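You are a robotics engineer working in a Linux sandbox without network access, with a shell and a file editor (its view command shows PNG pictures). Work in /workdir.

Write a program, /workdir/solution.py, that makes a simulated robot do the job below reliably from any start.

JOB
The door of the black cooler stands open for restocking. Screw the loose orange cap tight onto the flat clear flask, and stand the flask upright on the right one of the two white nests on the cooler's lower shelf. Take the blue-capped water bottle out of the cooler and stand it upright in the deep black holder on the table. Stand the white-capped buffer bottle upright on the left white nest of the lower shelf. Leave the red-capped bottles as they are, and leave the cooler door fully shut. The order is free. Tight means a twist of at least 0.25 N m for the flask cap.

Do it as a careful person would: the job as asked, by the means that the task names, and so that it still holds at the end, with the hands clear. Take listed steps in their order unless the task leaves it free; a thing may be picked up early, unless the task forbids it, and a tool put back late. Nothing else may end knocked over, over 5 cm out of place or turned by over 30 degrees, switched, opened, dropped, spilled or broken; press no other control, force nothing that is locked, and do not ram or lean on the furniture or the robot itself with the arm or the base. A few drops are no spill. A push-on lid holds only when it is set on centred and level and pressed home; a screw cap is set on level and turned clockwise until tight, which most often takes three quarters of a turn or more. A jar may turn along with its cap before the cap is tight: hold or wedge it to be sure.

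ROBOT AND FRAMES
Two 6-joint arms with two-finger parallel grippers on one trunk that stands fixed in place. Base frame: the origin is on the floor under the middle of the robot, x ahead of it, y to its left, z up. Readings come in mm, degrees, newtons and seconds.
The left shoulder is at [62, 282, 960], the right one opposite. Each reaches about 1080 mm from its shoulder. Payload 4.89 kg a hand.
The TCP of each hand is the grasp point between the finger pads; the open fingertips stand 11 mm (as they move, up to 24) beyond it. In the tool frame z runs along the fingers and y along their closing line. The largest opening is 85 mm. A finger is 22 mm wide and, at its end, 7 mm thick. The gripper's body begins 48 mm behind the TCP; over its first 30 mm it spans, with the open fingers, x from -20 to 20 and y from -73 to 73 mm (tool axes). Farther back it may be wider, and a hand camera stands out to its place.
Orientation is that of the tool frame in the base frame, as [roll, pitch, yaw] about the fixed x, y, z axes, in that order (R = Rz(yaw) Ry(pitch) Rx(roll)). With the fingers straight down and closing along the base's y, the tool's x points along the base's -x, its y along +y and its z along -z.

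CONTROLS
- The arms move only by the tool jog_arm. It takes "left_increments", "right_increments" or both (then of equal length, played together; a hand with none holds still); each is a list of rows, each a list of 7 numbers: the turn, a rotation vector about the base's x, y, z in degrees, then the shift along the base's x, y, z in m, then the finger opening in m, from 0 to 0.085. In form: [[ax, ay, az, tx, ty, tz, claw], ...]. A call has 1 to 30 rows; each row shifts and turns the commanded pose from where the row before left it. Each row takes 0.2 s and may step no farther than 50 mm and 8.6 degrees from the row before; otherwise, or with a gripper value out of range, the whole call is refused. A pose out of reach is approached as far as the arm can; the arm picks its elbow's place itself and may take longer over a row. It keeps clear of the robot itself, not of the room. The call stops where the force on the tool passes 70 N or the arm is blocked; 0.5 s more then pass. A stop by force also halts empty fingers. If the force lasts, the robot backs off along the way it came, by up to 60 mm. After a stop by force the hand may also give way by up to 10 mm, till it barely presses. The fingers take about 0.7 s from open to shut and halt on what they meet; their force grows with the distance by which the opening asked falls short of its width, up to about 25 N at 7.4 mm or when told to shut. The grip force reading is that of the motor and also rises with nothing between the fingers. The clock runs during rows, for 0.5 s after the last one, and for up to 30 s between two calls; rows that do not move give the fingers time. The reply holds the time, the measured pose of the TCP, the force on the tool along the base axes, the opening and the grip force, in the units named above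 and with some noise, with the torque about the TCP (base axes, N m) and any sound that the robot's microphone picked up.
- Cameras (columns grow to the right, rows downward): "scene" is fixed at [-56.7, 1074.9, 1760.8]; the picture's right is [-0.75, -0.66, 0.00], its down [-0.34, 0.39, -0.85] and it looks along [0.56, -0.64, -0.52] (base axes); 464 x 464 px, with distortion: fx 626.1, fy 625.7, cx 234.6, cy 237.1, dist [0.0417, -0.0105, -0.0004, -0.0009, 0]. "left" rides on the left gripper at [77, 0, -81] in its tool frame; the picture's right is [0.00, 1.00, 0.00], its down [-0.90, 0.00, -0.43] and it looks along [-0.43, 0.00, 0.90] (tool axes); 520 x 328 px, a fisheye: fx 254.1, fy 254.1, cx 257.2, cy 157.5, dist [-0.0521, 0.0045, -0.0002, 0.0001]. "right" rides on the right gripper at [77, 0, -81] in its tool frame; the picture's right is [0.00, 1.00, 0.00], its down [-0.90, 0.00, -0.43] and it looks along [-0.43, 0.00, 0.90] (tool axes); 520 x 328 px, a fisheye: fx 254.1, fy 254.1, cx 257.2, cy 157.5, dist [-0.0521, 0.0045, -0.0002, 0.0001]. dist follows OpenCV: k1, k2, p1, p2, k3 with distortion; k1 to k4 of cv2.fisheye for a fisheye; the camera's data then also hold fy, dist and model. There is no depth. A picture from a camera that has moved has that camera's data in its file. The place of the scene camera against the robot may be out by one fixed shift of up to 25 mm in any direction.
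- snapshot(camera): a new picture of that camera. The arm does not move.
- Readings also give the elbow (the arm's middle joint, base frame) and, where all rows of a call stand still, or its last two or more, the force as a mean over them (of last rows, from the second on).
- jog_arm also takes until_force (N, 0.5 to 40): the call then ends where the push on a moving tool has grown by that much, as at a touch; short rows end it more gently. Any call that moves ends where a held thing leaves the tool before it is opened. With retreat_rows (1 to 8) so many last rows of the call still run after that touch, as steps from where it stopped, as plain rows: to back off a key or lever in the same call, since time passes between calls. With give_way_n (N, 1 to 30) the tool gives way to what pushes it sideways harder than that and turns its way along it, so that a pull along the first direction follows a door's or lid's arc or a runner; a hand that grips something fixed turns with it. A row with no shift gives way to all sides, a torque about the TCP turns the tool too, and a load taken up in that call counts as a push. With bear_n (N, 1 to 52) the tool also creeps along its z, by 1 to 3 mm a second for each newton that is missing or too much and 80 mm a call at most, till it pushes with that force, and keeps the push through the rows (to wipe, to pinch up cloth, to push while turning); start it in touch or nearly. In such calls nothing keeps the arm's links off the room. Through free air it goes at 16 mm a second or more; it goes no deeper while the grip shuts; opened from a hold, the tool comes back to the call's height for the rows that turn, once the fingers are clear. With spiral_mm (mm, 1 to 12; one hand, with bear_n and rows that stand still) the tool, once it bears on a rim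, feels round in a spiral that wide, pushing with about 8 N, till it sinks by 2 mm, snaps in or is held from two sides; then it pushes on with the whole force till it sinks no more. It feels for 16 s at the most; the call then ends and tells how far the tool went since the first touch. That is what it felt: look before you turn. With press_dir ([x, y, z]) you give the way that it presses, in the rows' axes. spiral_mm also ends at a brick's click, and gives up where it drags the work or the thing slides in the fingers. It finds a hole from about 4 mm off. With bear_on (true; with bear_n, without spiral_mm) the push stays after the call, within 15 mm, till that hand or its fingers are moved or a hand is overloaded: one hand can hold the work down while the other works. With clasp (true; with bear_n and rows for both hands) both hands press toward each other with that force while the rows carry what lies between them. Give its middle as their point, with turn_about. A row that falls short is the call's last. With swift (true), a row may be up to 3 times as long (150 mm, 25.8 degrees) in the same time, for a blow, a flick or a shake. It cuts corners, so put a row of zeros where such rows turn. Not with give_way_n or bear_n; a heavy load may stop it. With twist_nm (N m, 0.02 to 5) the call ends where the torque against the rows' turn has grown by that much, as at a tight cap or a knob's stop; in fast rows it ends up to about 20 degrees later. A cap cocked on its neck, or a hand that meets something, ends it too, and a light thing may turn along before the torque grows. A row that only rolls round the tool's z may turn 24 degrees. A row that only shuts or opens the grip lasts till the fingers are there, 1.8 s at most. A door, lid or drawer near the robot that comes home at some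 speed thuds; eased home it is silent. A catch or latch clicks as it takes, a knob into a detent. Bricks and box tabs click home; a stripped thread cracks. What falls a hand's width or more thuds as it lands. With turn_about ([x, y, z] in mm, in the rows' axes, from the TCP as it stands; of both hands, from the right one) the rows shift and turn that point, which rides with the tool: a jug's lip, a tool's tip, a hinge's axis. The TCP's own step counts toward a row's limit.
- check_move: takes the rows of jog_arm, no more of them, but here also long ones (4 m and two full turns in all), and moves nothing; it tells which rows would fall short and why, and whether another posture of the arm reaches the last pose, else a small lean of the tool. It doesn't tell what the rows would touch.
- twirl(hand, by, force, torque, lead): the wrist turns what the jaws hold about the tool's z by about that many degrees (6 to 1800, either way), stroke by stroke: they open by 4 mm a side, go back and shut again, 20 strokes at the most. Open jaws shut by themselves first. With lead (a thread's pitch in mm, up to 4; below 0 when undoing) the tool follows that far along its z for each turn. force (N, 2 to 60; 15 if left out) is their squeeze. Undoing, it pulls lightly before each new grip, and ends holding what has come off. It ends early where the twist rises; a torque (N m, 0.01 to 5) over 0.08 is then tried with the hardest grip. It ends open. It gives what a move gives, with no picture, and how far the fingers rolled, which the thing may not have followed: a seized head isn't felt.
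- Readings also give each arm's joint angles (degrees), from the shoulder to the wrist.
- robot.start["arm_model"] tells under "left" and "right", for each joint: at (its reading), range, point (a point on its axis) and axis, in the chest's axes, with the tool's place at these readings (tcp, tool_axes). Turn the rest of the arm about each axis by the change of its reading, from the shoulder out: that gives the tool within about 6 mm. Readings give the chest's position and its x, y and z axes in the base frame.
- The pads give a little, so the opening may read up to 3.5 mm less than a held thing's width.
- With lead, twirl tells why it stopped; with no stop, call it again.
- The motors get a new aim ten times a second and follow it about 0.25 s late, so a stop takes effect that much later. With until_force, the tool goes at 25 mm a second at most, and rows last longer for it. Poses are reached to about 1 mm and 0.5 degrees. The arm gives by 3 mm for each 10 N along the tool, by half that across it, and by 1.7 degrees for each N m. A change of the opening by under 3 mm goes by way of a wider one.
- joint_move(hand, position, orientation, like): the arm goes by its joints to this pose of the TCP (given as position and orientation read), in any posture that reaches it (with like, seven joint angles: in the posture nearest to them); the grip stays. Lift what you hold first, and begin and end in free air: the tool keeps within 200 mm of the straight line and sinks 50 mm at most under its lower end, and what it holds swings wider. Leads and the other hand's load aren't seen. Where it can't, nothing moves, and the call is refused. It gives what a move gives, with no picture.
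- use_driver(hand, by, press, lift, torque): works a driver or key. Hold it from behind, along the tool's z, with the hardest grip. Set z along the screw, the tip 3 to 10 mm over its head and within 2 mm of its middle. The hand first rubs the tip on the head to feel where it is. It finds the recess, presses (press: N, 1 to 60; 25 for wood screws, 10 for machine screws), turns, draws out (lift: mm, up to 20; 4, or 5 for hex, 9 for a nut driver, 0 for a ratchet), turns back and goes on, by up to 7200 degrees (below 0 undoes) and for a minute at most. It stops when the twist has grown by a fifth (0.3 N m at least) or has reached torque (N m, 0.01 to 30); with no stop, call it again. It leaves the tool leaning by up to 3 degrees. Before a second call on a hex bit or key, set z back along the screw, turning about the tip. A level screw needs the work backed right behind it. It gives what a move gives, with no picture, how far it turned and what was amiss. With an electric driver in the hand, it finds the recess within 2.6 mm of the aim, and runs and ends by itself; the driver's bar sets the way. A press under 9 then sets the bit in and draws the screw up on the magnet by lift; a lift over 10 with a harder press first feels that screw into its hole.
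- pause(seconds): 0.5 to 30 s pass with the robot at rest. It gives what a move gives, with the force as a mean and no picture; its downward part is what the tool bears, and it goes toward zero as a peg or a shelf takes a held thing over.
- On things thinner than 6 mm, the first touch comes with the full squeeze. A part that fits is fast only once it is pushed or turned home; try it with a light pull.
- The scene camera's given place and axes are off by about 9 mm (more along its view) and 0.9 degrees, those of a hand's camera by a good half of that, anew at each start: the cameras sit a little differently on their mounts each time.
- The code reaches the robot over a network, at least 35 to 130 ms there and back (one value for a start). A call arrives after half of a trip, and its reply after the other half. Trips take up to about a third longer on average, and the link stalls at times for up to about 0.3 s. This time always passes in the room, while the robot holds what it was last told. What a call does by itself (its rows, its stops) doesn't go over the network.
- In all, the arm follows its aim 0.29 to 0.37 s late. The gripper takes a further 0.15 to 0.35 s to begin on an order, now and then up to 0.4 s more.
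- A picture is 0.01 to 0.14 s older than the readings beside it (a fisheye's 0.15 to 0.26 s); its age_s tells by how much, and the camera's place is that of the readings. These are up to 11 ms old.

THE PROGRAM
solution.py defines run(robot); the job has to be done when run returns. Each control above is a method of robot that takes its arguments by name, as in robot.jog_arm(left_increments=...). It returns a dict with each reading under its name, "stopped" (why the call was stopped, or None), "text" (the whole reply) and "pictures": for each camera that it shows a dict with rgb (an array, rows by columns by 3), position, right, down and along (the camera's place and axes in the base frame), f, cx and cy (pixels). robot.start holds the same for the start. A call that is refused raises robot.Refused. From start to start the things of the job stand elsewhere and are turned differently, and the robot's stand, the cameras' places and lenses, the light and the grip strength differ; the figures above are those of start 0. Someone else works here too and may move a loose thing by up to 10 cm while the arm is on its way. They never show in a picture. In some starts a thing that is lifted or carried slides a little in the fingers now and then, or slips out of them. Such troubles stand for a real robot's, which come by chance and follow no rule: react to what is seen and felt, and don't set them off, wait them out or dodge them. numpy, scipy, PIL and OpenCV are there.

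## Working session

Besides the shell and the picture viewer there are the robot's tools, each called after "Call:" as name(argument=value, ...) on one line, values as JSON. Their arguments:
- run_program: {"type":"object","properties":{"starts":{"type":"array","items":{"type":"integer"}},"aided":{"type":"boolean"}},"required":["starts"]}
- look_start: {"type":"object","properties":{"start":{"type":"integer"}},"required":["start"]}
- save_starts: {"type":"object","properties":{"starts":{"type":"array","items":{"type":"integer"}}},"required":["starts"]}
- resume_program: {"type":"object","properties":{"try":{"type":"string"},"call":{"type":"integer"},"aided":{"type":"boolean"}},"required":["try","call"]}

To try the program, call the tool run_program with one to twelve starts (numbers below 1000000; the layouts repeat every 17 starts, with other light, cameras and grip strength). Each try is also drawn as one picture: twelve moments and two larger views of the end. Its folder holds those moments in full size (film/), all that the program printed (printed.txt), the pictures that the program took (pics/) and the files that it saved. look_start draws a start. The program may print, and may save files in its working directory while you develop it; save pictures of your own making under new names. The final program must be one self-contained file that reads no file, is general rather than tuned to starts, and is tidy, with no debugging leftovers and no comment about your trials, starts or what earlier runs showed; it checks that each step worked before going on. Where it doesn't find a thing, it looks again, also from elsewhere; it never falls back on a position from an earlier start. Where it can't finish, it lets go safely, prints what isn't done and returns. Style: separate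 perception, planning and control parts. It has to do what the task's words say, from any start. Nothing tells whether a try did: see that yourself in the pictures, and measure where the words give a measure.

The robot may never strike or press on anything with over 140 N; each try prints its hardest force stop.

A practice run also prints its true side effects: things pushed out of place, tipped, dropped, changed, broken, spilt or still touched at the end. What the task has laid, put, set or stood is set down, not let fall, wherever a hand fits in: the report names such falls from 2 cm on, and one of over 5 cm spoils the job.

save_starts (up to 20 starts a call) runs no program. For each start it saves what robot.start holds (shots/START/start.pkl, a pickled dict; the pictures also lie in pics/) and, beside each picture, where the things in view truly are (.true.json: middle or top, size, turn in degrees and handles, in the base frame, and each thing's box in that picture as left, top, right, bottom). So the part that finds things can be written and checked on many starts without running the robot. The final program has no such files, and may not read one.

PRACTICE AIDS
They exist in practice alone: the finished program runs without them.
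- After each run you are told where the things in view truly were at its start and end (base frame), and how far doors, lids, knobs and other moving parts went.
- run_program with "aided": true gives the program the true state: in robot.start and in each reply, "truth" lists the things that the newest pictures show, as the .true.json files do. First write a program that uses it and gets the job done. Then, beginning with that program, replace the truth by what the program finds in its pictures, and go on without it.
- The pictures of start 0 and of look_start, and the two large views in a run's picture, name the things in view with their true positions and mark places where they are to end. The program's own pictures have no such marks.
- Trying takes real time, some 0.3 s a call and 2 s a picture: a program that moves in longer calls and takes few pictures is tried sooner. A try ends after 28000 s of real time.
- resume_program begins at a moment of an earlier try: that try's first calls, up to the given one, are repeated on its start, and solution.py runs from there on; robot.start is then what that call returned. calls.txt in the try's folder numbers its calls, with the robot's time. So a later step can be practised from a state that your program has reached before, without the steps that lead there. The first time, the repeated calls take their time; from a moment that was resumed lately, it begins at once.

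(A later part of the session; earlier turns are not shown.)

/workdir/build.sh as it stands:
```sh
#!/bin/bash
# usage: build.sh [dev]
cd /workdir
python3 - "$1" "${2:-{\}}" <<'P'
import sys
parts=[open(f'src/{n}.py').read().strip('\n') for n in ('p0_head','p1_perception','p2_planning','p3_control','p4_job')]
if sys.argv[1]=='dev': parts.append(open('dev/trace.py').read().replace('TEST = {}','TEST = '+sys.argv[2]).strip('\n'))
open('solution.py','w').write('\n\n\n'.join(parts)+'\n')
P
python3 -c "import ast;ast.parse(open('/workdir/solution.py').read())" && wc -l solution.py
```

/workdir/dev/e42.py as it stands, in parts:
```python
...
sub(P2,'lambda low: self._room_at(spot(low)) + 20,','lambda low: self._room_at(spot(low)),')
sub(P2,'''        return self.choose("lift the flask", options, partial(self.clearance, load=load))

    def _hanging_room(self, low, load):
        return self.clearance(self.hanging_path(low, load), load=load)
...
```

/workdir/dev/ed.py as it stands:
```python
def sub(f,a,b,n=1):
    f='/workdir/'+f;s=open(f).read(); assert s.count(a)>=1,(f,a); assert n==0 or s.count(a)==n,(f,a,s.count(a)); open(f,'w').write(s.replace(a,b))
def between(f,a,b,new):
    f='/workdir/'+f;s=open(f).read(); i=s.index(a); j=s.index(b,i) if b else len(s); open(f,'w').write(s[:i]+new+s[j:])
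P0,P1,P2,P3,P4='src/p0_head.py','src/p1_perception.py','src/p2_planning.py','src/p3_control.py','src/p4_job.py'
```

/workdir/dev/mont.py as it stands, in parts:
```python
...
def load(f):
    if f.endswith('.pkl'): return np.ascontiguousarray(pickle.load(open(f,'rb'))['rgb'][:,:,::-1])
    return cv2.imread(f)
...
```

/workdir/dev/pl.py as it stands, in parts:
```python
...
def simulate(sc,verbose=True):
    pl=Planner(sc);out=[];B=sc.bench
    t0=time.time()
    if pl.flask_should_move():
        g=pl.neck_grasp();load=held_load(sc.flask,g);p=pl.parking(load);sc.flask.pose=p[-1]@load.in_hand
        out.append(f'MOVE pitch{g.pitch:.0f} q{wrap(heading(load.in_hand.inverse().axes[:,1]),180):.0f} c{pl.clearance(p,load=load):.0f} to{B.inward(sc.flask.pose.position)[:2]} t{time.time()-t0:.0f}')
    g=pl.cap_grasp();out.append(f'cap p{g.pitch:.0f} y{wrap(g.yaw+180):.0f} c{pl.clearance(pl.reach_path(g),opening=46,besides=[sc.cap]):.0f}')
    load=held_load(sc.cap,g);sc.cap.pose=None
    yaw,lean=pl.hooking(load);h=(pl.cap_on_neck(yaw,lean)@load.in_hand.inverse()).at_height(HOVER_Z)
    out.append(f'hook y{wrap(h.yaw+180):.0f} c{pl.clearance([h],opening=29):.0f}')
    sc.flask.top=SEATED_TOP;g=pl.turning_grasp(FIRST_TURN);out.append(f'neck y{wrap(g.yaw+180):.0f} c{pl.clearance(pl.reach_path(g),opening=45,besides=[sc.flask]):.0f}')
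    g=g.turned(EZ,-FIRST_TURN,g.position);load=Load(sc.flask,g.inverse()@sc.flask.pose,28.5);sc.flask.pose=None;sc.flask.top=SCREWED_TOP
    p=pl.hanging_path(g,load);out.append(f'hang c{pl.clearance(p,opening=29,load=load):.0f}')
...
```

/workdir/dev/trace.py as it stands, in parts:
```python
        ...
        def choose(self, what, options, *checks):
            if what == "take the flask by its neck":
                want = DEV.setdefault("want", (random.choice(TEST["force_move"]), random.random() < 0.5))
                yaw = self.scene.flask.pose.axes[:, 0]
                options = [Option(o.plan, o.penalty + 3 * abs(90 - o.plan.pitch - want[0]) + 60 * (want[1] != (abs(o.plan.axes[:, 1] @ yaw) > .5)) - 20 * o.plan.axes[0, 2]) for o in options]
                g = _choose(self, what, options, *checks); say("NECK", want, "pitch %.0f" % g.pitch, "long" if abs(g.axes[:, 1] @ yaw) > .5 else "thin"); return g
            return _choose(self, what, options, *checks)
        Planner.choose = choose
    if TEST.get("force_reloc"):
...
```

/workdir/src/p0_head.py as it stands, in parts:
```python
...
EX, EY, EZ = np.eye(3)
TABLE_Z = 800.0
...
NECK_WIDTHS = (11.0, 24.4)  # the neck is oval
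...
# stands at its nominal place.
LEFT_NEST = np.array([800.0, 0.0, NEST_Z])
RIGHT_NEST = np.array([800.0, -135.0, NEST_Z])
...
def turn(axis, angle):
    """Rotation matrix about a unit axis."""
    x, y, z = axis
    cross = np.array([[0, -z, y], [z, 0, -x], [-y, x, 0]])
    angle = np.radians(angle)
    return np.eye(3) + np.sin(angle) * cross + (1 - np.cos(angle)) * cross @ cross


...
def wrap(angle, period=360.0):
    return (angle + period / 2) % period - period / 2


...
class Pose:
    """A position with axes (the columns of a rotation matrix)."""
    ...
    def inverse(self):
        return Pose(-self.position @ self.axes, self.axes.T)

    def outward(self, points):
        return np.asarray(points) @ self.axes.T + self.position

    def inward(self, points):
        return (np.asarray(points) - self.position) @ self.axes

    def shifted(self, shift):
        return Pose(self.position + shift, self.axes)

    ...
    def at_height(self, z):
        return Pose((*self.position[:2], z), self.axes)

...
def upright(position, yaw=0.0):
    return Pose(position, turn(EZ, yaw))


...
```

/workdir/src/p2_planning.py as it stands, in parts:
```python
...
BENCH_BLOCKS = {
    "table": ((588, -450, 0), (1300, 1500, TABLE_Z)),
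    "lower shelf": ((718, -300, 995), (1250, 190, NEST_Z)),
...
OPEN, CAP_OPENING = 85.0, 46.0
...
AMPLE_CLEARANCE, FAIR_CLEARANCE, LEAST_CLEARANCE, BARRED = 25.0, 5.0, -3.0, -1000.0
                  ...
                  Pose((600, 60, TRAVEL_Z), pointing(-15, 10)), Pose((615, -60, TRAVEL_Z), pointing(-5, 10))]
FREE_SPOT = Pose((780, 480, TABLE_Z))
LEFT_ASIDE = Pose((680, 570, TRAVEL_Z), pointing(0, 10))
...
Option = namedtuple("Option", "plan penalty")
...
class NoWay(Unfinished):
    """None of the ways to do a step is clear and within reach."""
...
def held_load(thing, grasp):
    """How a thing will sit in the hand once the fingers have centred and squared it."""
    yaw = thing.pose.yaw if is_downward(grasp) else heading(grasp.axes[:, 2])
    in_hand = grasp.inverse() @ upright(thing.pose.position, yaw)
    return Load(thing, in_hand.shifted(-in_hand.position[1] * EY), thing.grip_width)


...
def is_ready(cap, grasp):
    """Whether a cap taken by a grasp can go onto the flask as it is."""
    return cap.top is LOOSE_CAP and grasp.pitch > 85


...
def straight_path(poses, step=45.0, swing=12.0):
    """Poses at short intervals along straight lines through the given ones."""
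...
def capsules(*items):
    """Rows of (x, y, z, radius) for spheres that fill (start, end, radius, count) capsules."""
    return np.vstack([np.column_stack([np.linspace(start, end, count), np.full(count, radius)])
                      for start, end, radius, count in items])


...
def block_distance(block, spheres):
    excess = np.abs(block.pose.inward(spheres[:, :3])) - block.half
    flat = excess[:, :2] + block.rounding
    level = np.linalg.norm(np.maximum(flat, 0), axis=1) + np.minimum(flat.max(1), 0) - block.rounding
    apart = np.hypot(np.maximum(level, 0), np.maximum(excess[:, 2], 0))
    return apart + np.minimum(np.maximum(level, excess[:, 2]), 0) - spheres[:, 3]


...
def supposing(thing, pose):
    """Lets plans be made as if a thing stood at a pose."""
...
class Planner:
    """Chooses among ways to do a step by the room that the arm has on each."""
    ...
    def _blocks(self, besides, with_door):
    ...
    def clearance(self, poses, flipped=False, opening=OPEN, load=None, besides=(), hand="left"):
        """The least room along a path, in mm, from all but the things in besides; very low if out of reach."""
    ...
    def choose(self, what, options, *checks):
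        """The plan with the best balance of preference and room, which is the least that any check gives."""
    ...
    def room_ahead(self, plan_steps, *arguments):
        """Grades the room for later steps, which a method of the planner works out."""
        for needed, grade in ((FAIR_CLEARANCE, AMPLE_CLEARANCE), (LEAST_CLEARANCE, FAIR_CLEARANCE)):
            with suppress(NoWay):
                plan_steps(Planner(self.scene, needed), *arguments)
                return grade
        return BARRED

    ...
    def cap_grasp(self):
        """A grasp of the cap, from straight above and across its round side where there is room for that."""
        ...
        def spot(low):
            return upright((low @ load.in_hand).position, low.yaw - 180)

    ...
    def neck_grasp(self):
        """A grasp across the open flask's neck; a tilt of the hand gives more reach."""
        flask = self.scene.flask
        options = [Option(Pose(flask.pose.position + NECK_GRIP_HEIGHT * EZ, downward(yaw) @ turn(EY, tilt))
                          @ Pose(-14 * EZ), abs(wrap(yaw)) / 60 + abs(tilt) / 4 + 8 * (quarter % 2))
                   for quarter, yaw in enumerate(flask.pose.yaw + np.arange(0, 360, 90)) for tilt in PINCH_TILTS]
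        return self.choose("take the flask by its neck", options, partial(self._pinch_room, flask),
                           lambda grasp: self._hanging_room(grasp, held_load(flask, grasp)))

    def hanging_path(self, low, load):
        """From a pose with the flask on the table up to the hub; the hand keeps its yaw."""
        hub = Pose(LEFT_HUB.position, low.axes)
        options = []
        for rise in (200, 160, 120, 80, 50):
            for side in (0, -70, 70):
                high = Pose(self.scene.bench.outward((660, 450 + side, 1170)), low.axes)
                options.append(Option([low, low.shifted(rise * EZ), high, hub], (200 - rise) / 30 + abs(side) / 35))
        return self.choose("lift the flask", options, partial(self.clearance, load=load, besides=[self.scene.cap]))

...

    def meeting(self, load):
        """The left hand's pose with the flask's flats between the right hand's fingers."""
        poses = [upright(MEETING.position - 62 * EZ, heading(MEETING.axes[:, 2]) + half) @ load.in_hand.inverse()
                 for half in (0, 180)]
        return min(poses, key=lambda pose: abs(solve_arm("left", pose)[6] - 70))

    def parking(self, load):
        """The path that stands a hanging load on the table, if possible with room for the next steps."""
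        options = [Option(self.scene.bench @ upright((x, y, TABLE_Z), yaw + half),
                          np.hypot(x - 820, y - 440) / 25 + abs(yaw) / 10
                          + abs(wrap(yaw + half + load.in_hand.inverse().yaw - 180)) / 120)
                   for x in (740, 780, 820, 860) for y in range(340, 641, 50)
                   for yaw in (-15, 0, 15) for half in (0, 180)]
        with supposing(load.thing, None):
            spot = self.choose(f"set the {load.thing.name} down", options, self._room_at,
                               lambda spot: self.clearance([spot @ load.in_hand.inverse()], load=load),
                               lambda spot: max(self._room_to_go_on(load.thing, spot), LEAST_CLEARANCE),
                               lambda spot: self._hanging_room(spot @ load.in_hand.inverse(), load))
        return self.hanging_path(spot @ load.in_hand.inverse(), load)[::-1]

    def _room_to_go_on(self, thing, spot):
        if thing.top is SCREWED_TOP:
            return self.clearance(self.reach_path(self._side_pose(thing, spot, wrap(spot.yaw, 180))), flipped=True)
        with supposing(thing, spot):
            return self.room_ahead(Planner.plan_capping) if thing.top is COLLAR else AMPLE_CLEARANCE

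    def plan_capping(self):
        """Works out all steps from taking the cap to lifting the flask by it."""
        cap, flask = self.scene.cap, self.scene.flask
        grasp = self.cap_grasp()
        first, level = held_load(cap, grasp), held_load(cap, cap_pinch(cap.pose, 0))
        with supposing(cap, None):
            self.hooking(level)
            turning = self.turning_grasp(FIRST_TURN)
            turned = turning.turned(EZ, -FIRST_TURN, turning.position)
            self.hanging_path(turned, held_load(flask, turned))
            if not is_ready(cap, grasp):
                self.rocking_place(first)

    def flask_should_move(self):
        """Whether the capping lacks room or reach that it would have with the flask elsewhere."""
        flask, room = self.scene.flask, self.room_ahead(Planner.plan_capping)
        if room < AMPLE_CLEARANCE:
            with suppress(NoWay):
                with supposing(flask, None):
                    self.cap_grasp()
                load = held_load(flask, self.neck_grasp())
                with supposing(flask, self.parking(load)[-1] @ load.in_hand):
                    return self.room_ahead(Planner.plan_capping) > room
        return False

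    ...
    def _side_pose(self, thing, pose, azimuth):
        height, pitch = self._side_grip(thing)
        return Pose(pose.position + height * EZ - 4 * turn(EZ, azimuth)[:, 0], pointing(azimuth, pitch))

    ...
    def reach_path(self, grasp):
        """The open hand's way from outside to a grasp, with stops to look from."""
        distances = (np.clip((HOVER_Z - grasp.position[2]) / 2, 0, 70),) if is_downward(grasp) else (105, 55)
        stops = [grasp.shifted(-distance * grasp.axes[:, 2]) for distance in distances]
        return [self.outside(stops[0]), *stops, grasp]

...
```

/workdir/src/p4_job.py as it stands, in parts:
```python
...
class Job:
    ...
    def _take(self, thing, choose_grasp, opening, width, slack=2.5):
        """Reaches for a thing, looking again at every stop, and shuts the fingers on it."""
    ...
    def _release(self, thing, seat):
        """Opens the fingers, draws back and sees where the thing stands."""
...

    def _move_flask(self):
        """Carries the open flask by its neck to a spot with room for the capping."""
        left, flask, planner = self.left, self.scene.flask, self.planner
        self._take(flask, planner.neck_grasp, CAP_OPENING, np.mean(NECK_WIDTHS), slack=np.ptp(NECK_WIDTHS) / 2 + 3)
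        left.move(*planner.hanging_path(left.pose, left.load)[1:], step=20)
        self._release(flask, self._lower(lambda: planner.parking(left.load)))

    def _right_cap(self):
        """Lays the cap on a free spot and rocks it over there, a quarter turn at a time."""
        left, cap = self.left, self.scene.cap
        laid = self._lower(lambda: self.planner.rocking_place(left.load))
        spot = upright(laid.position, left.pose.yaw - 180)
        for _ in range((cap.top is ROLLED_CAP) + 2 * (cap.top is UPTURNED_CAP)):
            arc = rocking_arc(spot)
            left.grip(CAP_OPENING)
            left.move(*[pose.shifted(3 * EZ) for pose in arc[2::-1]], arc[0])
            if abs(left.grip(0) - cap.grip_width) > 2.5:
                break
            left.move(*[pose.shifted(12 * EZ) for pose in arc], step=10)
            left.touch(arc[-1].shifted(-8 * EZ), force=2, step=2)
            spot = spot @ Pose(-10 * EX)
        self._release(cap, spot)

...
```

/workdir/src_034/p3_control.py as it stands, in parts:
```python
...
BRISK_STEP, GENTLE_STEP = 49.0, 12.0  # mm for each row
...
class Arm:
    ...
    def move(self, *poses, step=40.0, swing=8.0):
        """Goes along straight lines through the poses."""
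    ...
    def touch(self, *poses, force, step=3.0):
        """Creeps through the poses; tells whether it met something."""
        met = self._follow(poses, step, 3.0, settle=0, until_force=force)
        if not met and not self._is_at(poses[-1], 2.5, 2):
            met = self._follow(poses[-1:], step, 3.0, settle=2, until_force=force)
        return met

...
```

View /workdir/pics/a.png

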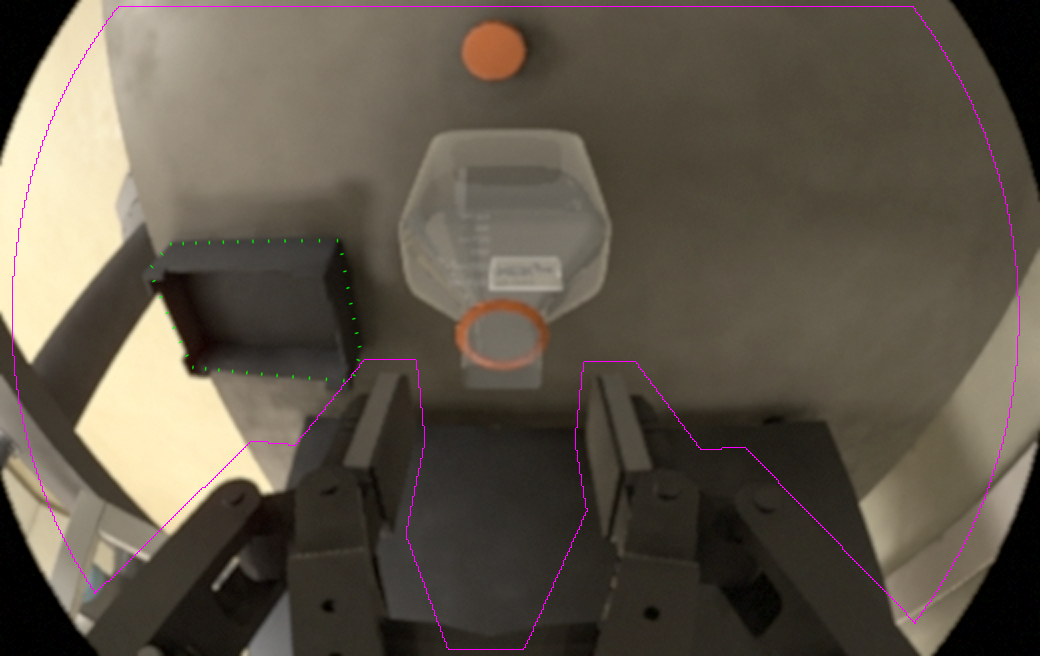

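```bash
cd /workdir/dev; cat > e43.py <<'E'
from ed import *
between(P2,'''        return self.choose("take the flask by its neck"''',"    def hanging_path",'''        return self.choose("take the flask by its neck", options, partial(self._pinch_room, flask))

    def skimming_path(self, grasp, start):
        """The hand's way that takes the open flask, just above the table, to a spot with room for the capping."""
        flask = self.scene.flask
        options = [Option(distance * turn(EZ, azimuth)[:, 0], distance / 20)
                   for distance in range(30, 211, 30) for azimuth in range(0, 360, 20)]

        def path(shift):
            return [grasp.shifted(10 * EZ), grasp.shifted(shift + 10 * EZ)]

        def passage(shift):
            feet = [capsules((*pose.outward([(-21, 0, 10), (21, 0, 10)]), 21, 3))
                    for pose in straight_path([start, start.shifted(shift)], step=10.0)]
            rooms = [min(block_distance(block, foot).min() for block in self._blocks([], False)[1:]) for foot in feet]
            on_table = self.scene.bench.inward(start.position + shift)[0] > TABLE_EDGE + 70
            return AMPLE_CLEARANCE if on_table and min(rooms) >= min(rooms[0], FAIR_CLEARANCE) else BARRED

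        def room_there(shift):
            with supposing(flask, start.shifted(shift)):
                return self.room_ahead(Planner.plan_capping)

        with supposing(flask, None):
            return path(self.choose("move the flask", options, passage,
                                    lambda shift: self.clearance(path(shift), opening=CAP_OPENING), room_there))

''')
between(P2,"        return self.choose(\"lift the flask\"","    def meeting",'''        return self.choose("lift the flask", options, partial(self.clearance, load=load))

''')
between(P2,"    def parking(self","    def plan_capping",'''    def parking(self, load):
        """The path that stands a hanging load on the table, if possible where a level hand can take it."""
        options = [Option(self.scene.bench @ upright((x, y, TABLE_Z), yaw + half),
                          np.hypot(x - 820, y - 440) / 25 + abs(yaw) / 10
                          + abs(wrap(yaw + half + load.in_hand.inverse().yaw - 180)) / 120)
                   for x in (740, 780, 820, 860) for y in range(340, 641, 50)
                   for yaw in (-15, 0, 15) for half in (0, 180)]

        def room_from_side(spot):
            grasp = self._side_pose(self.scene.flask, spot, wrap(spot.yaw, 180))
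            return max(self.clearance(self.reach_path(grasp), flipped=True), LEAST_CLEARANCE)

        def path(spot):
            return self.hanging_path(spot @ load.in_hand.inverse(), load)[::-1]

        return path(self.choose(f"set the {load.thing.name} down", options, self._room_at, room_from_side,
                                lambda spot: self.clearance(path(spot), load=load)))

''')
sub(P2,'''                load = held_load(flask, self.neck_grasp())
                with supposing(flask, self.parking(load)[-1] @ load.in_hand):
''','''                first, last = self.skimming_path(self.neck_grasp(), flask.pose)
                with supposing(flask, flask.pose.shifted(last.position - first.position)):
''')
sub(P2,'"table": ((588, -450, 0)','"table": ((TABLE_EDGE, -450, 0)')
sub(P0,"LEFT_NEST = np","TABLE_EDGE = 588.0\nLEFT_NEST = np")
between(P4,"    def _move_flask","    def _right_cap",'''    def _move_flask(self):
        """Takes the open flask by its neck, just above the table, to a spot with room for the capping."""
        left, flask, planner = self.left, self.scene.flask, self.planner
        self._take(flask, planner.neck_grasp, CAP_OPENING, np.mean(NECK_WIDTHS), slack=np.ptp(NECK_WIDTHS) / 2 + 3)
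        try:
            left.move(*planner.skimming_path(left.pose, self.taken_from), step=GENTLE_STEP)
        finally:
            if left.load:
                left.touch(left.pose.shifted(-15 * EZ), force=3)
                self._release(flask, (left.pose @ left.load.in_hand).at_height(TABLE_Z))

''')
s=open('pl.py').read()
s=s.replace("load=held_load(sc.flask,g);p=pl.parking(load);sc.flask.pose=p[-1]@load.in_hand","load=held_load(sc.flask,g);p=pl.skimming_path(g,sc.flask.pose);sc.flask.pose=sc.flask.pose.shifted(p[1].position-p[0].position)")
open('pl.py','w').write(s)
E
python3 e43.py; export OMP_NUM_THREADS=1; (timeout 570 python3 t22.py 1 60 > /tmp/a1.txt &  timeout 570 python3 t22.py 2 60 > /tmp/a2.txt; wait); grep -H FAIL /tmp/a?.txt; tail -n1 /tmp/a?.txt | cut -c1-100; grep -h -E "MOVE|RELOC" /tmp/a?.txt | sed 's/| aside.*//; s/lk[0-9]*\[[^]]*\]//; s/ d0 so//g' | cut -c1-230
```

```text
==> /tmp/a1.txt <==
done

==> /tmp/a2.txt <==
52 B[50. 50.] f[822. 315.]158 b[666. 658.] h[693. 334.] w[785. -12.] LOW MOVE pitch75 q-90 c23 to[85
7 B[50.  0.] f[859. 318.]62 b[800. 657.] h[721. 427.] w[787.  13.] LOW MOVE pitch75 q-0 c30 to[844. 344.] t1 | cap p90 y0 c40 | hook y-28 c35 | neck y30 c35 | hang c35 | q6 12 | park [860. 340.] y0 h55 | fla a0 c18 r38 > a-12 c24 
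8 B[50.  0.] f[883. 323.]117 b[665. 596.] h[679. 432.] w[783.  -5.] LOW MOVE pitch75 q-90 c52 to[868. 349.] t1 | cap p90 y0 c30 | hook y27 c29 | neck y30 c29 | hang c40 | q6 137 | park [860. 340.] y0 h-0 | fla a0 c23 r38 > a-9 c18
21 B[50. 50.] f[895. 336.]4 b[661. 642.] h[676. 346.] w[773. -16.] LOW MOVE pitch49 q-90 c27 to[872. 355.] t1 | cap p90 y0 c38 | hook y-86 c23 | neck y30 c23 | hang c40 | q6 71 | park [820. 490.] y0 h-67 | fla a0 c36 r77 > a-9 c7 
27 B[ 50. -50.] f[881. 421.]150 b[756. 639.] h[667. 329.] w[775.  23.] LOW MOVE pitch75 q-90 c23 to[853. 431.] t21 | cap p90 y-90 c5 | hook y60 c45 | neck y30 c71 | hang c54 | q6 105 | park [860. 440.] y0 h-33 | fla a0 c28 r77 > a
33 B[50.  0.] f[878. 353.]149 b[728. 586.] h[668. 400.] w[796.   6.] LOW MOVE pitch75 q-90 c67 to[873. 382.] t5 | cap p90 y45 c23 | hook y59 c17 | neck y30 c17 | hang c47 | q6 106 | park [860. 440.] y0 h-32 | fla a0 c9 r77 > a-12 
41 B[50.  0.] f[842. 439.]128 b[675. 567.] h[724. 349.] w[823.  -9.] LOW MOVE pitch90 q-90 c17 to[872. 439.] t11 | cap p75 y-60 c8 | hook y39 c45 | neck y30 c22 | hang c50 | q6 126 | park [820. 440.] y0 h-11 | fla a0 c17 r77 > a-1
50 B[50.  0.] f[883. 441.]145 b[764. 636.] h[709. 414.] w[825.   0.] LOW MOVE pitch75 q-90 c22 to[860. 422.] t17 | cap p90 y-75 c9 | hook y55 c45 | neck y30 c60 | hang c51 | q6 110 | park [860. 490.] y0 h-28 | fla a0 c14 r52 > a-1
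8 B[-50.  50.] f[801. 355.]-176 b[784. 560.] h[659. 477.] w[801.  -9.] LOW cap p90 y105 c11 | hook y-86 c36 | neck y30 c36 | hang c36 | q6 71 | park [860. 390.] y15 h-52 | RELOC [680. 600.] t119 | buf a5 c29 r77 > a0 c29 r31 d649 
16 B[50.  0.] f[895. 336.]6 b[757. 612.] h[724. 439.] w[832. -19.] LOW MOVE pitch75 q-90 c21 to[867. 346.] t3 | cap p90 y0 c25 | hook y-84 c32 | neck y30 c32 | hang c37 | q6 68 | park [860. 340.] y0 h-69 | fla a0 c18 r38 > a-12 c2
17 B[ 50. -50.] f[820. 324.]119 b[808. 547.] h[714. 438.] w[834. -11.] LOW cap p75 y105 c9 | hook y29 c8 | neck y30 c23 | hang c23 | q6 136 | park [860. 340.] y0 h-2 | RELOC [680. 560.] t66 | buf a15 c31 r77 > a0 c47 r30 d612 so |
21 B[  0. -50.] f[860. 449.]167 b[813. 578.] h[700. 393.] w[786. -22.] LOW MOVE pitch90 q-90 c10 to[920. 449.] t61 | cap p90 y90 c3 | hook y77 c33 | neck y30 c33 | hang c53 | q6 87 | park [820. 440.] y-0 h-50 | fla a-0 c6 r77 > a-
34 B[50.  0.] f[831. 433.]-107 b[780. 628.] h[703. 431.] w[822.  19.] LOW MOVE pitch90 q-90 c22 to[861. 433.] t9 | cap p75 y-30 c7 | hook y-16 c45 | neck y30 c56 | hang c47 | q6 2 | park [860. 340.] y0 h44 | fla a0 c22 r38 > a-12 
46 B[-50.  50.] f[857. 316.]96 b[660. 672.] h[658. 435.] w[824.   2.] LOW MOVE pitch75 q-90 c45 to[885. 326.] t3 | cap p90 y0 c43 | hook y6 c13 | neck y30 c13 | hang c13 | q6 158 | park [860. 340.] y0 h21 | fla a0 c28 r38 > a-12 c
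49 B[50. 50.] f[887. 319.]-15 b[701. 659.] h[707. 406.] w[781.   9.] LOW MOVE pitch75 q-90 c23 to[872. 345.] t2 | cap p90 y0 c36 | hook y-105 c25 | neck y30 c25 | hang c31 | q6 90 | park [860. 540.] y15 h-33 | fla a15 c24 r77 > a-
52 B[50. 50.] f[822. 315.]158 b[666. 658.] h[693. 334.] w[785. -12.] LOW MOVE pitch75 q-90 c23 to[850. 326.] t3 | cap p90 y0 c43 | hook y-112 c13 | neck y30 c13 | hang c13 | q6 96 | park [820. 490.] y-0 h-41 | fla a-0 c36 r77 > a-
```

```bash
cd /workdir/dev; cat > e44.py <<'E'
from ed import *
sub(P2,'''        options = [Option(distance * turn(EZ, azimuth)[:, 0], distance / 20)
                   for distance in range(30, 211, 30) for azimuth in range(0, 360, 20)]
''','''        shifts = [distance * turn(EZ, azimuth)[:, 0] for distance in range(30, 211, 30) for azimuth in range(0, 360, 20)]
        options = [Option(shift, np.linalg.norm(shift) / 40
                          + start.shifted(shift).distance(self.scene.bench @ CAPPING_SPOT) / 15) for shift in shifts]
''')
sub(P2,"FREE_SPOT = Pose((780, 480, TABLE_Z))","FREE_SPOT, CAPPING_SPOT = Pose((780, 480, TABLE_Z)), Pose((820, 390, TABLE_Z))")
sub(P2,'''        grasp = self.cap_grasp()
        first, level =''','''        grasp = self.cap_grasp()
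        with supposing(flask, None):
            if not is_ready(cap, grasp) and is_ready(cap, self.cap_grasp()):
                raise NoWay("the flask stands too near the cap")
        first, level =''')
s=open('trace.py').read()
s=s.replace('''            return _choose(self, what, options, *checks)
        Planner.choose''','''            if what == "move the flask": options = [Option(o.plan, abs(np.linalg.norm(o.plan) - 90) / 10 + o.penalty / 5) for o in options]
            return _choose(self, what, options, *checks)
        Planner.choose''')
open('trace.py','w').write(s)
E
python3 e44.py; cd ..; ./build.sh dev 'dict(force_move=(15,28,41),short=1)'
```

```text
1970 solution.py
```

Call:
run_program(starts=[4,9,0,12,16], aided=true)

```text
start 4: the program ran to its end; ended at 90 s after 44 calls; force stops 0; side effects: none; picture: runs/037_start4/film.png
truly, at the start (base frame, mm): culture flask middle [909.0, 485.0, 878.0], turned 3.0 degrees; lower right cooler nest top [850.0, -85.0, 1015.0], turned -90.0 degrees; sterile water bottle middle [850.0, 50.0, 1103.0], turned -90.0 degrees; deep plate holder seat top [740.0, 386.0, 806.0], turned -90.0 degrees; buffer bottle middle [826.0, 648.0, 888.0], turned -179.0 degrees; lower left cooler nest top [850.0, 50.0, 1015.0], turned -90.0 degrees; cooler door middle [458.0, -156.0, 1289.0], turned to 65.0 degrees (shut 0.0, open 120.0)
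truly, at the end (base frame, mm): culture flask middle [863.0, 410.0, 878.0], turned 2.0 degrees; lower right cooler nest top [850.0, -85.0, 1015.0], turned -90.0 degrees; sterile water bottle middle [850.0, 50.0, 1103.0], turned -90.0 degrees; deep plate holder seat top [740.0, 386.0, 806.0], turned -90.0 degrees; buffer bottle middle [826.0, 648.0, 888.0], turned -179.0 degrees; cooler door middle [458.0, -156.0, 1289.0], turned to 65.0 degrees (shut 0.0, open 120.0); flask cap middle [863.0, 410.0, 954.0], turned -177.0 degrees; bottle cap middle [826.0, 648.0, 969.0], turned -179.0 degrees; deep plate holder middle [740.0, 386.0, 821.0], turned -90.0 degrees; bottle cap middle [850.0, 50.0, 1184.0], turned -90.0 degrees
truly, parts that move: cooler door turns from 0 (shut) to 120 (open) degrees: 65 at the start, 65 to 65 on the way, 65 at the end
[14] NECK (41, False) pitch 49 thin
SHORT OK
calls 44 t 90.3 cpu 10

start 9: the program ran to its end; ended at 91 s after 44 calls; force stops 0; side effects: none; picture: runs/037_start9/film.png
truly, at the start (base frame, mm): culture flask middle [900.0, 346.0, 878.0], turned -90.0 degrees; lower right cooler nest top [850.0, -135.0, 1015.0], turned -90.0 degrees; sterile water bottle middle [866.0, -1.0, 1103.0], turned -23.0 degrees; deep plate holder seat top [740.0, 386.0, 806.0], turned -90.0 degrees; buffer bottle middle [769.0, 606.0, 888.0], turned 78.0 degrees; lower left cooler nest top [850.0, 0.0, 1015.0], turned -90.0 degrees; cooler door middle [458.0, -206.0, 1289.0], turned to 65.0 degrees (shut 0.0, open 120.0)
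truly, at the end (base frame, mm): culture flask middle [857.0, 424.0, 878.0], turned -90.0 degrees; lower right cooler nest top [850.0, -135.0, 1015.0], turned -90.0 degrees; sterile water bottle middle [866.0, -1.0, 1103.0], turned -23.0 degrees; deep plate holder seat top [740.0, 386.0, 806.0], turned -90.0 degrees; buffer bottle middle [769.0, 606.0, 888.0], turned 78.0 degrees; lower left cooler nest top [850.0, 0.0, 1015.0], turned -90.0 degrees; cooler door middle [458.0, -206.0, 1289.0], turned to 65.0 degrees (shut 0.0, open 120.0); flask cap middle [857.0, 424.0, 954.0], turned 14.0 degrees; bottle cap middle [769.0, 606.0, 969.0], turned 78.0 degrees; deep plate holder middle [740.0, 386.0, 821.0], turned -90.0 degrees; medium bottle middle [950.0, 145.0, 1089.0], turned -86.0 degrees; bottle cap middle [950.0, 145.0, 1170.0], turned -86.0 degrees
truly, parts that move: cooler door turns from 0 (shut) to 120 (open) degrees: 65 at the start, 65 to 65 on the way, 65 at the end
[14] NECK (41, True) pitch 49 long
SHORT OK
calls 44 t 90.9 cpu 10

start 0: the program ran to its end; ended at 95 s after 44 calls; force stops 0; side effects: none; picture: runs/037_start0/film.png
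truly, at the start (base frame, mm): culture flask middle [867.0, 376.0, 878.0], turned 23.0 degrees; lower right cooler nest top [800.0, -135.0, 1015.0], turned -90.0 degrees; sterile water bottle middle [800.0, 0.0, 1103.0], turned -90.0 degrees; deep plate holder seat top [690.0, 372.0, 806.0], turned -90.0 degrees; buffer bottle middle [697.0, 603.0, 888.0], turned 81.0 degrees; lower left cooler nest top [800.0, 0.0, 1015.0], turned -90.0 degrees; cooler door middle [408.0, -206.0, 1289.0], turned to 65.0 degrees (shut 0.0, open 120.0)
truly, at the end (base frame, mm): culture flask middle [913.0, 455.0, 878.0], turned 23.0 degrees; lower right cooler nest top [800.0, -135.0, 1015.0], turned -90.0 degrees; sterile water bottle middle [800.0, 0.0, 1103.0], turned -90.0 degrees; deep plate holder seat top [690.0, 372.0, 806.0], turned -90.0 degrees; buffer bottle middle [697.0, 603.0, 888.0], turned 81.0 degrees; lower left cooler nest top [800.0, 0.0, 1015.0], turned -90.0 degrees; cooler door middle [408.0, -206.0, 1289.0], turned to 65.0 degrees (shut 0.0, open 120.0); flask cap middle [913.0, 455.0, 954.0], turned -126.0 degrees; bottle cap middle [697.0, 603.0, 969.0], turned 81.0 degrees; medium bottle middle [900.0, 145.0, 1089.0], turned -86.0 degrees; deep plate holder middle [690.0, 372.0, 821.0], turned -90.0 degrees; bottle cap middle [900.0, 145.0, 1170.0], turned -86.0 degrees
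truly, parts that move: cooler door turns from 0 (shut) to 120 (open) degrees: 65 at the start, 65 to 65 on the way, 65 at the end
[14] NECK (15, True) pitch 75 long
SHORT OK
calls 44 t 94.7 cpu 14

start 12: the program ran to its end; ended at 91 s after 45 calls; force stops 0; side effects: none; picture: runs/037_start12/film.png
truly, at the start (base frame, mm): culture flask middle [879.0, 402.0, 878.0], turned -96.0 degrees; lower right cooler nest top [800.0, -135.0, 1015.0], turned -90.0 degrees; sterile water bottle middle [800.0, 0.0, 1103.0], turned -90.0 degrees; deep plate holder seat top [690.0, 359.0, 806.0], turned -90.0 degrees; buffer bottle middle [781.0, 560.0, 888.0], turned 92.0 degrees; lower left cooler nest top [800.0, 0.0, 1015.0], turned -90.0 degrees; cooler door middle [408.0, -206.0, 1289.0], turned to 65.0 degrees (shut 0.0, open 120.0)
truly, at the end (base frame, mm): culture flask middle [794.0, 373.0, 878.0], turned -97.0 degrees; sterile water bottle middle [800.0, 0.0, 1103.0], turned -90.0 degrees; deep plate holder seat top [690.0, 359.0, 806.0], turned -90.0 degrees; buffer bottle middle [781.0, 560.0, 888.0], turned 92.0 degrees; lower left cooler nest top [800.0, 0.0, 1015.0], turned -90.0 degrees; cooler door middle [408.0, -206.0, 1289.0], turned to 65.0 degrees (shut 0.0, open 120.0); flask cap middle [794.0, 373.0, 954.0], turned 158.0 degrees; bottle cap middle [781.0, 560.0, 969.0], turned 92.0 degrees; deep plate holder middle [690.0, 359.0, 821.0], turned -90.0 degrees; medium bottle middle [900.0, 145.0, 1089.0], turned -86.0 degrees; bottle cap middle [900.0, 145.0, 1170.0], turned -86.0 degrees; bottle cap middle [800.0, 0.0, 1184.0], turned -90.0 degrees
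truly, parts that move: cooler door turns from 0 (shut) to 120 (open) degrees: 65 at the start, 65 to 65 on the way, 65 at the end
[14] NECK (15, True) pitch 75 long
SHORT OK
calls 45 t 91.3 cpu 9

start 16: the program ran to its end; ended at 92 s after 45 calls; force stops 0; side effects: none; picture: runs/037_start16/film.png
truly, at the start (base frame, mm): culture flask middle [878.0, 332.0, 878.0], turned -71.0 degrees; lower right cooler nest top [800.0, -135.0, 1015.0], turned -90.0 degrees; sterile water bottle middle [824.0, -5.0, 1103.0], turned 35.0 degrees; deep plate holder seat top [662.0, 420.0, 806.0], turned -90.0 degrees; buffer bottle middle [788.0, 614.0, 888.0], turned 150.0 degrees; lower left cooler nest top [800.0, 0.0, 1015.0], turned -90.0 degrees; cooler door middle [408.0, -206.0, 1289.0], turned to 65.0 degrees (shut 0.0, open 120.0); bottle cap middle [788.0, 614.0, 969.0], turned 150.0 degrees
truly, at the end (base frame, mm): culture flask middle [810.0, 390.0, 878.0], turned -71.0 degrees; lower right cooler nest top [800.0, -135.0, 1015.0], turned -90.0 degrees; sterile water bottle middle [824.0, -5.0, 1103.0], turned 35.0 degrees; deep plate holder seat top [662.0, 420.0, 806.0], turned -90.0 degrees; buffer bottle middle [788.0, 614.0, 888.0], turned 150.0 degrees; lower left cooler nest top [800.0, 0.0, 1015.0], turned -90.0 degrees; cooler door middle [408.0, -206.0, 1289.0], turned to 65.0 degrees (shut 0.0, open 120.0); flask cap middle [810.0, 390.0, 954.0], turned -177.0 degrees; bottle cap middle [788.0, 614.0, 969.0], turned 150.0 degrees; deep plate holder middle [662.0, 420.0, 821.0], turned -90.0 degrees; bottle cap middle [824.0, -5.0, 1184.0], turned 35.0 degrees
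truly, parts that move: cooler door turns from 0 (shut) to 120 (open) degrees: 65 at the start, 65 to 65 on the way, 65 at the end
[15] NECK (28, True) pitch 62 long
SHORT OK
calls 45 t 91.8 cpu 12
```

```bash
cd /workdir; ./build.sh dev 'dict(corrupt=0.6,force_reloc=1)'
```

```text
1970 solution.py
```

Call:
run_program(starts=[1,3,7,10,14], aided=true)

```text
start 1: the program ran to its end; ended at 1443 s after 453 calls; force stops 0; side effects: none; picture: runs/038_start1/film.png
truly, at the start (base frame, mm): culture flask middle [874.0, 411.0, 878.0], turned -88.0 degrees; lower right cooler nest top [800.0, -135.0, 1015.0], turned -90.0 degrees; sterile water bottle middle [800.0, 0.0, 1103.0], turned -90.0 degrees; deep plate holder seat top [690.0, 346.0, 806.0], turned -90.0 degrees; buffer bottle middle [662.0, 561.0, 888.0], turned 44.0 degrees; lower left cooler nest top [800.0, 0.0, 1015.0], turned -90.0 degrees; cooler door middle [408.0, -206.0, 1289.0], turned to 65.0 degrees (shut 0.0, open 120.0)
truly, at the end (base frame, mm): culture flask middle [800.0, -135.0, 1093.0], turned 168.0 degrees; lower right cooler nest top [800.0, -135.0, 1015.0], turned -90.0 degrees; sterile water bottle middle [840.0, 1.0, 1103.0], turned -126.0 degrees; deep plate holder seat top [690.0, 346.0, 806.0], turned -90.0 degrees; buffer bottle middle [743.0, 521.0, 888.0], turned 35.0 degrees; lower left cooler nest top [800.0, 0.0, 1015.0], turned -90.0 degrees; cooler door middle [408.0, -206.0, 1289.0], turned to 65.0 degrees (shut 0.0, open 120.0); bottle cap middle [743.0, 521.0, 969.0], turned 36.0 degrees; deep plate holder middle [690.0, 346.0, 821.0], turned -90.0 degrees
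truly, parts that move: cooler door turns from 0 (shut) to 120 (open) degrees: 65 at the start, 65 to 65 on the way, 65 at the end
2.8   0. ]
[368] SLID _lower buffer bottle [-10.   0.   6.] -> [-10.  -0.   2.] tilt 0 -> 14 z 1135.0
[370]     in_hand buffer bottle change [ 0.3 -0.  -9.1] tilt 8.9 err [ 7.9 -2.9 -0.1] true tilt 16 yaw err -35.9
[371] MOVED _lower water bottle [ 865.   -4. 1107.] -> [ 840.   -1. 1103.] yaw -122.0 tilt 0 hand [ 632.   75. 1143.]
[375]     in_hand buffer bottle change [ 0.1  0.  -7.6] tilt 5.1 err [ 8.2 -2.2  0.3] true tilt 12 yaw err -36.1
[376] MOVED _lower water bottle [ 859.   -8. 1107.] -> [ 841.    0. 1103.] yaw -124.0 tilt 0 hand [ 628.   66. 1142.]
[380]     in_hand buffer bottle change [ 0.2 -0.  -4.8] tilt 3.9 err [ 9.3 -3.3  0. ] true tilt 12 yaw err -38.1
Mishap: the buffer bottle slid too far in the fingers.
[382] MOVED _travel water bottle [ 859.   -7. 1107.] -> [ 840.    2. 1103.] yaw -125.0 tilt 0 hand [ 708.  559. 1166.]
[386] MOVED _release buffer bottle [712. 560. 891.] -> [701. 561. 888.] yaw 37.0 tilt 0 hand [709. 560. 901.]
[389] CORRUPT buffer bottle [-30.4 -31.2   0. ]
[406]     in_hand buffer bottle change [-0.3  0.  -9.8] tilt 9.7 err [ 6.7 -2.2  0. ] true tilt 16 yaw err -44.1
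[407] MOVED _lower water bottle [ 866.   -9. 1107.] -> [ 839.   -2. 1104.] yaw -125.0 tilt 3 hand [ 631.   75. 1144.]
[411]     in_hand buffer bottle change [ 1.1  0.  -7.3] tilt 5.1 err [ 8.6 -1.5  0.2] true tilt 12 yaw err -45.9
Mishap: the buffer bottle slid too far in the fingers.
[413] MOVED _travel water bottle [ 860.   -6. 1107.] -> [ 842.    0. 1103.] yaw -123.0 tilt 0 hand [ 749.  523. 1165.]
[417] MOVED _release buffer bottle [754. 522. 890.] -> [743. 522. 888.] yaw 36.0 tilt 0 hand [749. 523. 901.]
[422] CORRUPT buffer bottle [ 21.4 -41.5   0. ]
[439]     in_hand buffer bottle change [  0.3  -0.  -10.2] tilt 10.1 err [ 6.2 -3.   0.3] true tilt 16 yaw err -43.9
[440] MOVED _lower water bottle [ 866.   -9. 1107.] -> [ 841.    1. 1103.] yaw -128.0 tilt 0 hand [ 633.   76. 1142.]
[444]     in_hand buffer bottle change [ 0.9 -0.  -9.2] tilt 5.6 err [ 7.8 -2.2  0.7] true tilt 12 yaw err -45.1
Mishap: the buffer bottle slid too far in the fingers.
[446] MOVED _travel water bottle [ 860.   -6. 1107.] -> [ 840.    1. 1103.] yaw -126.0 tilt 0 hand [ 750.  522. 1165.]
[450] MOVED _release buffer bottle [754. 522. 890.] -> [743. 521. 888.] yaw 35.0 tilt 0 hand [750. 523. 900.]
Stopped: the buffer bottle slid too far in the fingers. Not done: the water bottle in the holder, the buffer bottle on the left nest, the cooler door shut.
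calls 453 t 1443.0 cpu 748

start 3: the program ran to its end; ended at 452 s after 193 calls; force stops 0; side effects: none; picture: runs/038_start3/film.png
truly, at the start (base frame, mm): culture flask middle [842.0, 416.0, 878.0], turned -65.0 degrees; lower right cooler nest top [800.0, -85.0, 1015.0], turned -90.0 degrees; sterile water bottle middle [819.0, 46.0, 1103.0], turned -54.0 degrees; deep plate holder seat top [690.0, 520.0, 806.0], turned -90.0 degrees; buffer bottle middle [739.0, 720.0, 888.0], turned -1.0 degrees; lower left cooler nest top [800.0, 50.0, 1015.0], turned -90.0 degrees; cooler door middle [408.0, -156.0, 1289.0], turned to 65.0 degrees (shut 0.0, open 120.0)
truly, at the end (base frame, mm): culture flask middle [798.0, -85.0, 1093.0], turned 168.0 degrees; lower right cooler nest top [800.0, -85.0, 1015.0], turned -90.0 degrees; sterile water bottle middle [687.0, 520.0, 894.0], turned -58.0 degrees; deep plate holder seat top [690.0, 520.0, 806.0], turned -90.0 degrees; buffer bottle middle [800.0, 50.0, 1103.0], turned -46.0 degrees; lower left cooler nest top [800.0, 50.0, 1015.0], turned -90.0 degrees; cooler door middle [679.0, 0.0, 1289.0], turned to -0.0 degrees (shut 0.0, open 120.0); bottle cap middle [687.0, 520.0, 975.0], turned -58.0 degrees; deep plate holder middle [690.0, 520.0, 821.0], turned -90.0 degrees; bottle cap middle [800.0, 50.0, 1184.0], turned -46.0 degrees; bottle cap middle [900.0, 195.0, 1170.0], turned -86.0 degrees; medium bottle middle [900.0, 195.0, 1409.0], turned -95.0 degrees
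truly, parts that move: cooler door turns from 0 (shut) to 120 (open) degrees: 65 at the start, -0 to 65 on the way, -0 at the end
[13] CORRUPT buffer bottle [ 66.6 -49.6   0. ]
[32] CORRUPT flask [43.5 30.1  0. ]
[97] RELOC water bottle [839.1 489.9 800. ]
[97] CORRUPT buffer bottle [ 17.3 -79.5   0. ]
The job is done.
calls 193 t 452.3 cpu 21

start 7: the program ran to its end; ended at 586 s after 255 calls; force stops 0; side effects: none; picture: runs/038_start7/film.png
truly, at the start (base frame, mm): culture flask middle [789.0, 469.0, 878.0], turned 74.0 degrees; lower right cooler nest top [750.0, -85.0, 1015.0], turned -90.0 degrees; sterile water bottle middle [750.0, 50.0, 1103.0], turned -90.0 degrees; deep plate holder seat top [640.0, 433.0, 806.0], turned -90.0 degrees; buffer bottle middle [748.0, 719.0, 888.0], turned -101.0 degrees; lower left cooler nest top [750.0, 50.0, 1015.0], turned -90.0 degrees; cooler door middle [358.0, -156.0, 1289.0], turned to 65.0 degrees (shut 0.0, open 120.0)
truly, at the end (base frame, mm): culture flask middle [750.0, -84.0, 1093.0], turned -13.0 degrees; lower right cooler nest top [750.0, -85.0, 1015.0], turned -90.0 degrees; sterile water bottle middle [640.0, 432.0, 894.0], turned -79.0 degrees; deep plate holder seat top [640.0, 433.0, 806.0], turned -90.0 degrees; buffer bottle middle [751.0, 48.0, 1103.0], turned -152.0 degrees; lower left cooler nest top [750.0, 50.0, 1015.0], turned -90.0 degrees; cooler door middle [629.0, 0.0, 1289.0], turned to -0.0 degrees (shut 0.0, open 120.0); bottle cap middle [640.0, 432.0, 975.0], turned -79.0 degrees; bottle cap middle [751.0, 48.0, 1184.0], turned -152.0 degrees; deep plate holder middle [640.0, 433.0, 821.0], turned -90.0 degrees; bottle cap middle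 [850.0, 195.0, 1170.0], turned -86.0 degrees; medium bottle middle [850.0, 195.0, 1409.0], turned -95.0 degrees; flask cap middle [750.0, -84.0, 1166.0], turned -18.0 degrees
truly, parts that move: cooler door turns from 0 (shut) to 120 (open) degrees: 65 at the start, -0 to 65 on the way, -0 at the end
[34] CORRUPT water bottle [-26.7 -89.    0. ]
[98] RELOC flask [708.6 570.3 800. ]
[98] CORRUPT black holder [-2.4 33.8  0. ]
[121] CORRUPT water bottle [57.9 -1.6  0. ]
Mishap: the left arm fell short of its aim.
[171] CORRUPT black holder [14.1 30.9  0. ]
Mishap: the left arm fell short of its aim.
[194] CORRUPT black holder [ -1.4 -79.3   0. ]
The job is done.
calls 255 t 586.4 cpu 26

start 10: the program ran to its end; ended at 451 s after 198 calls; force stops 0; side effects: none; picture: runs/038_start10/film.png
truly, at the start (base frame, mm): culture flask middle [871.0, 388.0, 878.0], turned 139.0 degrees; lower right cooler nest top [800.0, -135.0, 1015.0], turned -90.0 degrees; sterile water bottle middle [793.0, 18.0, 1103.0], turned 5.0 degrees; deep plate holder seat top [690.0, 366.0, 806.0], turned -90.0 degrees; buffer bottle middle [711.0, 650.0, 888.0], turned 145.0 degrees; lower left cooler nest top [800.0, 0.0, 1015.0], turned -90.0 degrees; cooler door middle [408.0, -206.0, 1289.0], turned to 65.0 degrees (shut 0.0, open 120.0)
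truly, at the end (base frame, mm): culture flask middle [800.0, -136.0, 1093.0], turned -12.0 degrees; lower right cooler nest top [800.0, -135.0, 1015.0], turned -90.0 degrees; sterile water bottle middle [689.0, 366.0, 894.0], turned 10.0 degrees; deep plate holder seat top [690.0, 366.0, 806.0], turned -90.0 degrees; buffer bottle middle [800.0, 0.0, 1103.0], turned 119.0 degrees; lower left cooler nest top [800.0, 0.0, 1015.0], turned -90.0 degrees; cooler door middle [679.0, -50.0, 1289.0], turned to -0.0 degrees (shut 0.0, open 120.0); bottle cap middle [689.0, 366.0, 975.0], turned 10.0 degrees; bottle cap middle [800.0, 0.0, 1184.0], turned 119.0 degrees; deep plate holder middle [690.0, 366.0, 821.0], turned -90.0 degrees; bottle cap middle [900.0, 145.0, 1170.0], turned -86.0 degrees; medium bottle middle [900.0, 145.0, 1409.0], turned -95.0 degrees
truly, parts that move: cooler door turns from 0 (shut) to 120 (open) degrees: 65 at the start, -0 to 65 on the way, -0 at the end
[14] CORRUPT orange cap [-83.    9.1   0. ]
[34] CORRUPT flask [-53.8 -63.8   0. ]
[98] RELOC water bottle [720.6 479.3 800. ]
[120] CORRUPT flask [25.  38.5  0. ]
[144] CORRUPT flask [-21.8  61.5   0. ]
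The job is done.
calls 198 t 451.2 cpu 22

start 14: the program ran to its end; ended at 453 s after 198 calls; force stops 0; side effects: none; picture: runs/038_start14/film.png
truly, at the start (base frame, mm): culture flask middle [885.0, 344.0, 878.0], turned 71.0 degrees; lower right cooler nest top [800.0, -135.0, 1015.0], turned -90.0 degrees; sterile water bottle middle [784.0, -1.0, 1103.0], turned 83.0 degrees; deep plate holder seat top [690.0, 385.0, 806.0], turned -90.0 degrees; buffer bottle middle [720.0, 621.0, 888.0], turned -11.0 degrees; lower left cooler nest top [800.0, 0.0, 1015.0], turned -90.0 degrees; cooler door middle [408.0, -206.0, 1289.0], turned to 65.0 degrees (shut 0.0, open 120.0)
truly, at the end (base frame, mm): culture flask middle [799.0, -136.0, 1093.0], turned -12.0 degrees; lower right cooler nest top [800.0, -135.0, 1015.0], turned -90.0 degrees; sterile water bottle middle [687.0, 381.0, 894.0], turned 92.0 degrees; deep plate holder seat top [686.0, 382.0, 806.0], turned -87.0 degrees; buffer bottle middle [800.0, -1.0, 1103.0], turned -18.0 degrees; lower left cooler nest top [800.0, 0.0, 1015.0], turned -90.0 degrees; cooler door middle [679.0, -50.0, 1289.0], turned to -0.0 degrees (shut 0.0, open 120.0); bottle cap middle [687.0, 381.0, 975.0], turned 92.0 degrees; bottle cap middle [800.0, -1.0, 1184.0], turned -18.0 degrees; deep plate holder middle [686.0, 382.0, 821.0], turned -87.0 degrees; bottle cap middle [900.0, 145.0, 1170.0], turned -86.0 degrees; medium bottle middle [900.0, 145.0, 1409.0], turned -95.0 degrees
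truly, parts that move: cooler door turns from 0 (shut) to 120 (open) degrees: 65 at the start, 0 to 65 on the way, -0 at the end
[13] CORRUPT flask [-64.4 -28.9   0. ]
[32] CORRUPT flask [-26.9 -18.2   0. ]
[45]     in_hand flask change [ 0.   0.  -3.9] tilt 0.1 err [0.1 1.4 3.6] true tilt 1 yaw err 20.8
[83]     in_hand flask change [-0.1 -0.   5.9] tilt 0.2 err [-0.6  0.6 -2.4] true tilt 1 yaw err 2.2
[99] RELOC flask [758.8 519.2 800. ]
[119] MOVED _release black holder [690. 385. 806.] -> [686. 382. 806.] yaw -87.0 tilt 0 hand [666. 464. 889.]
[141] CORRUPT water bottle [53.4 31.6  0. ]
The job is done.
calls 198 t 453.1 cpu 21
```

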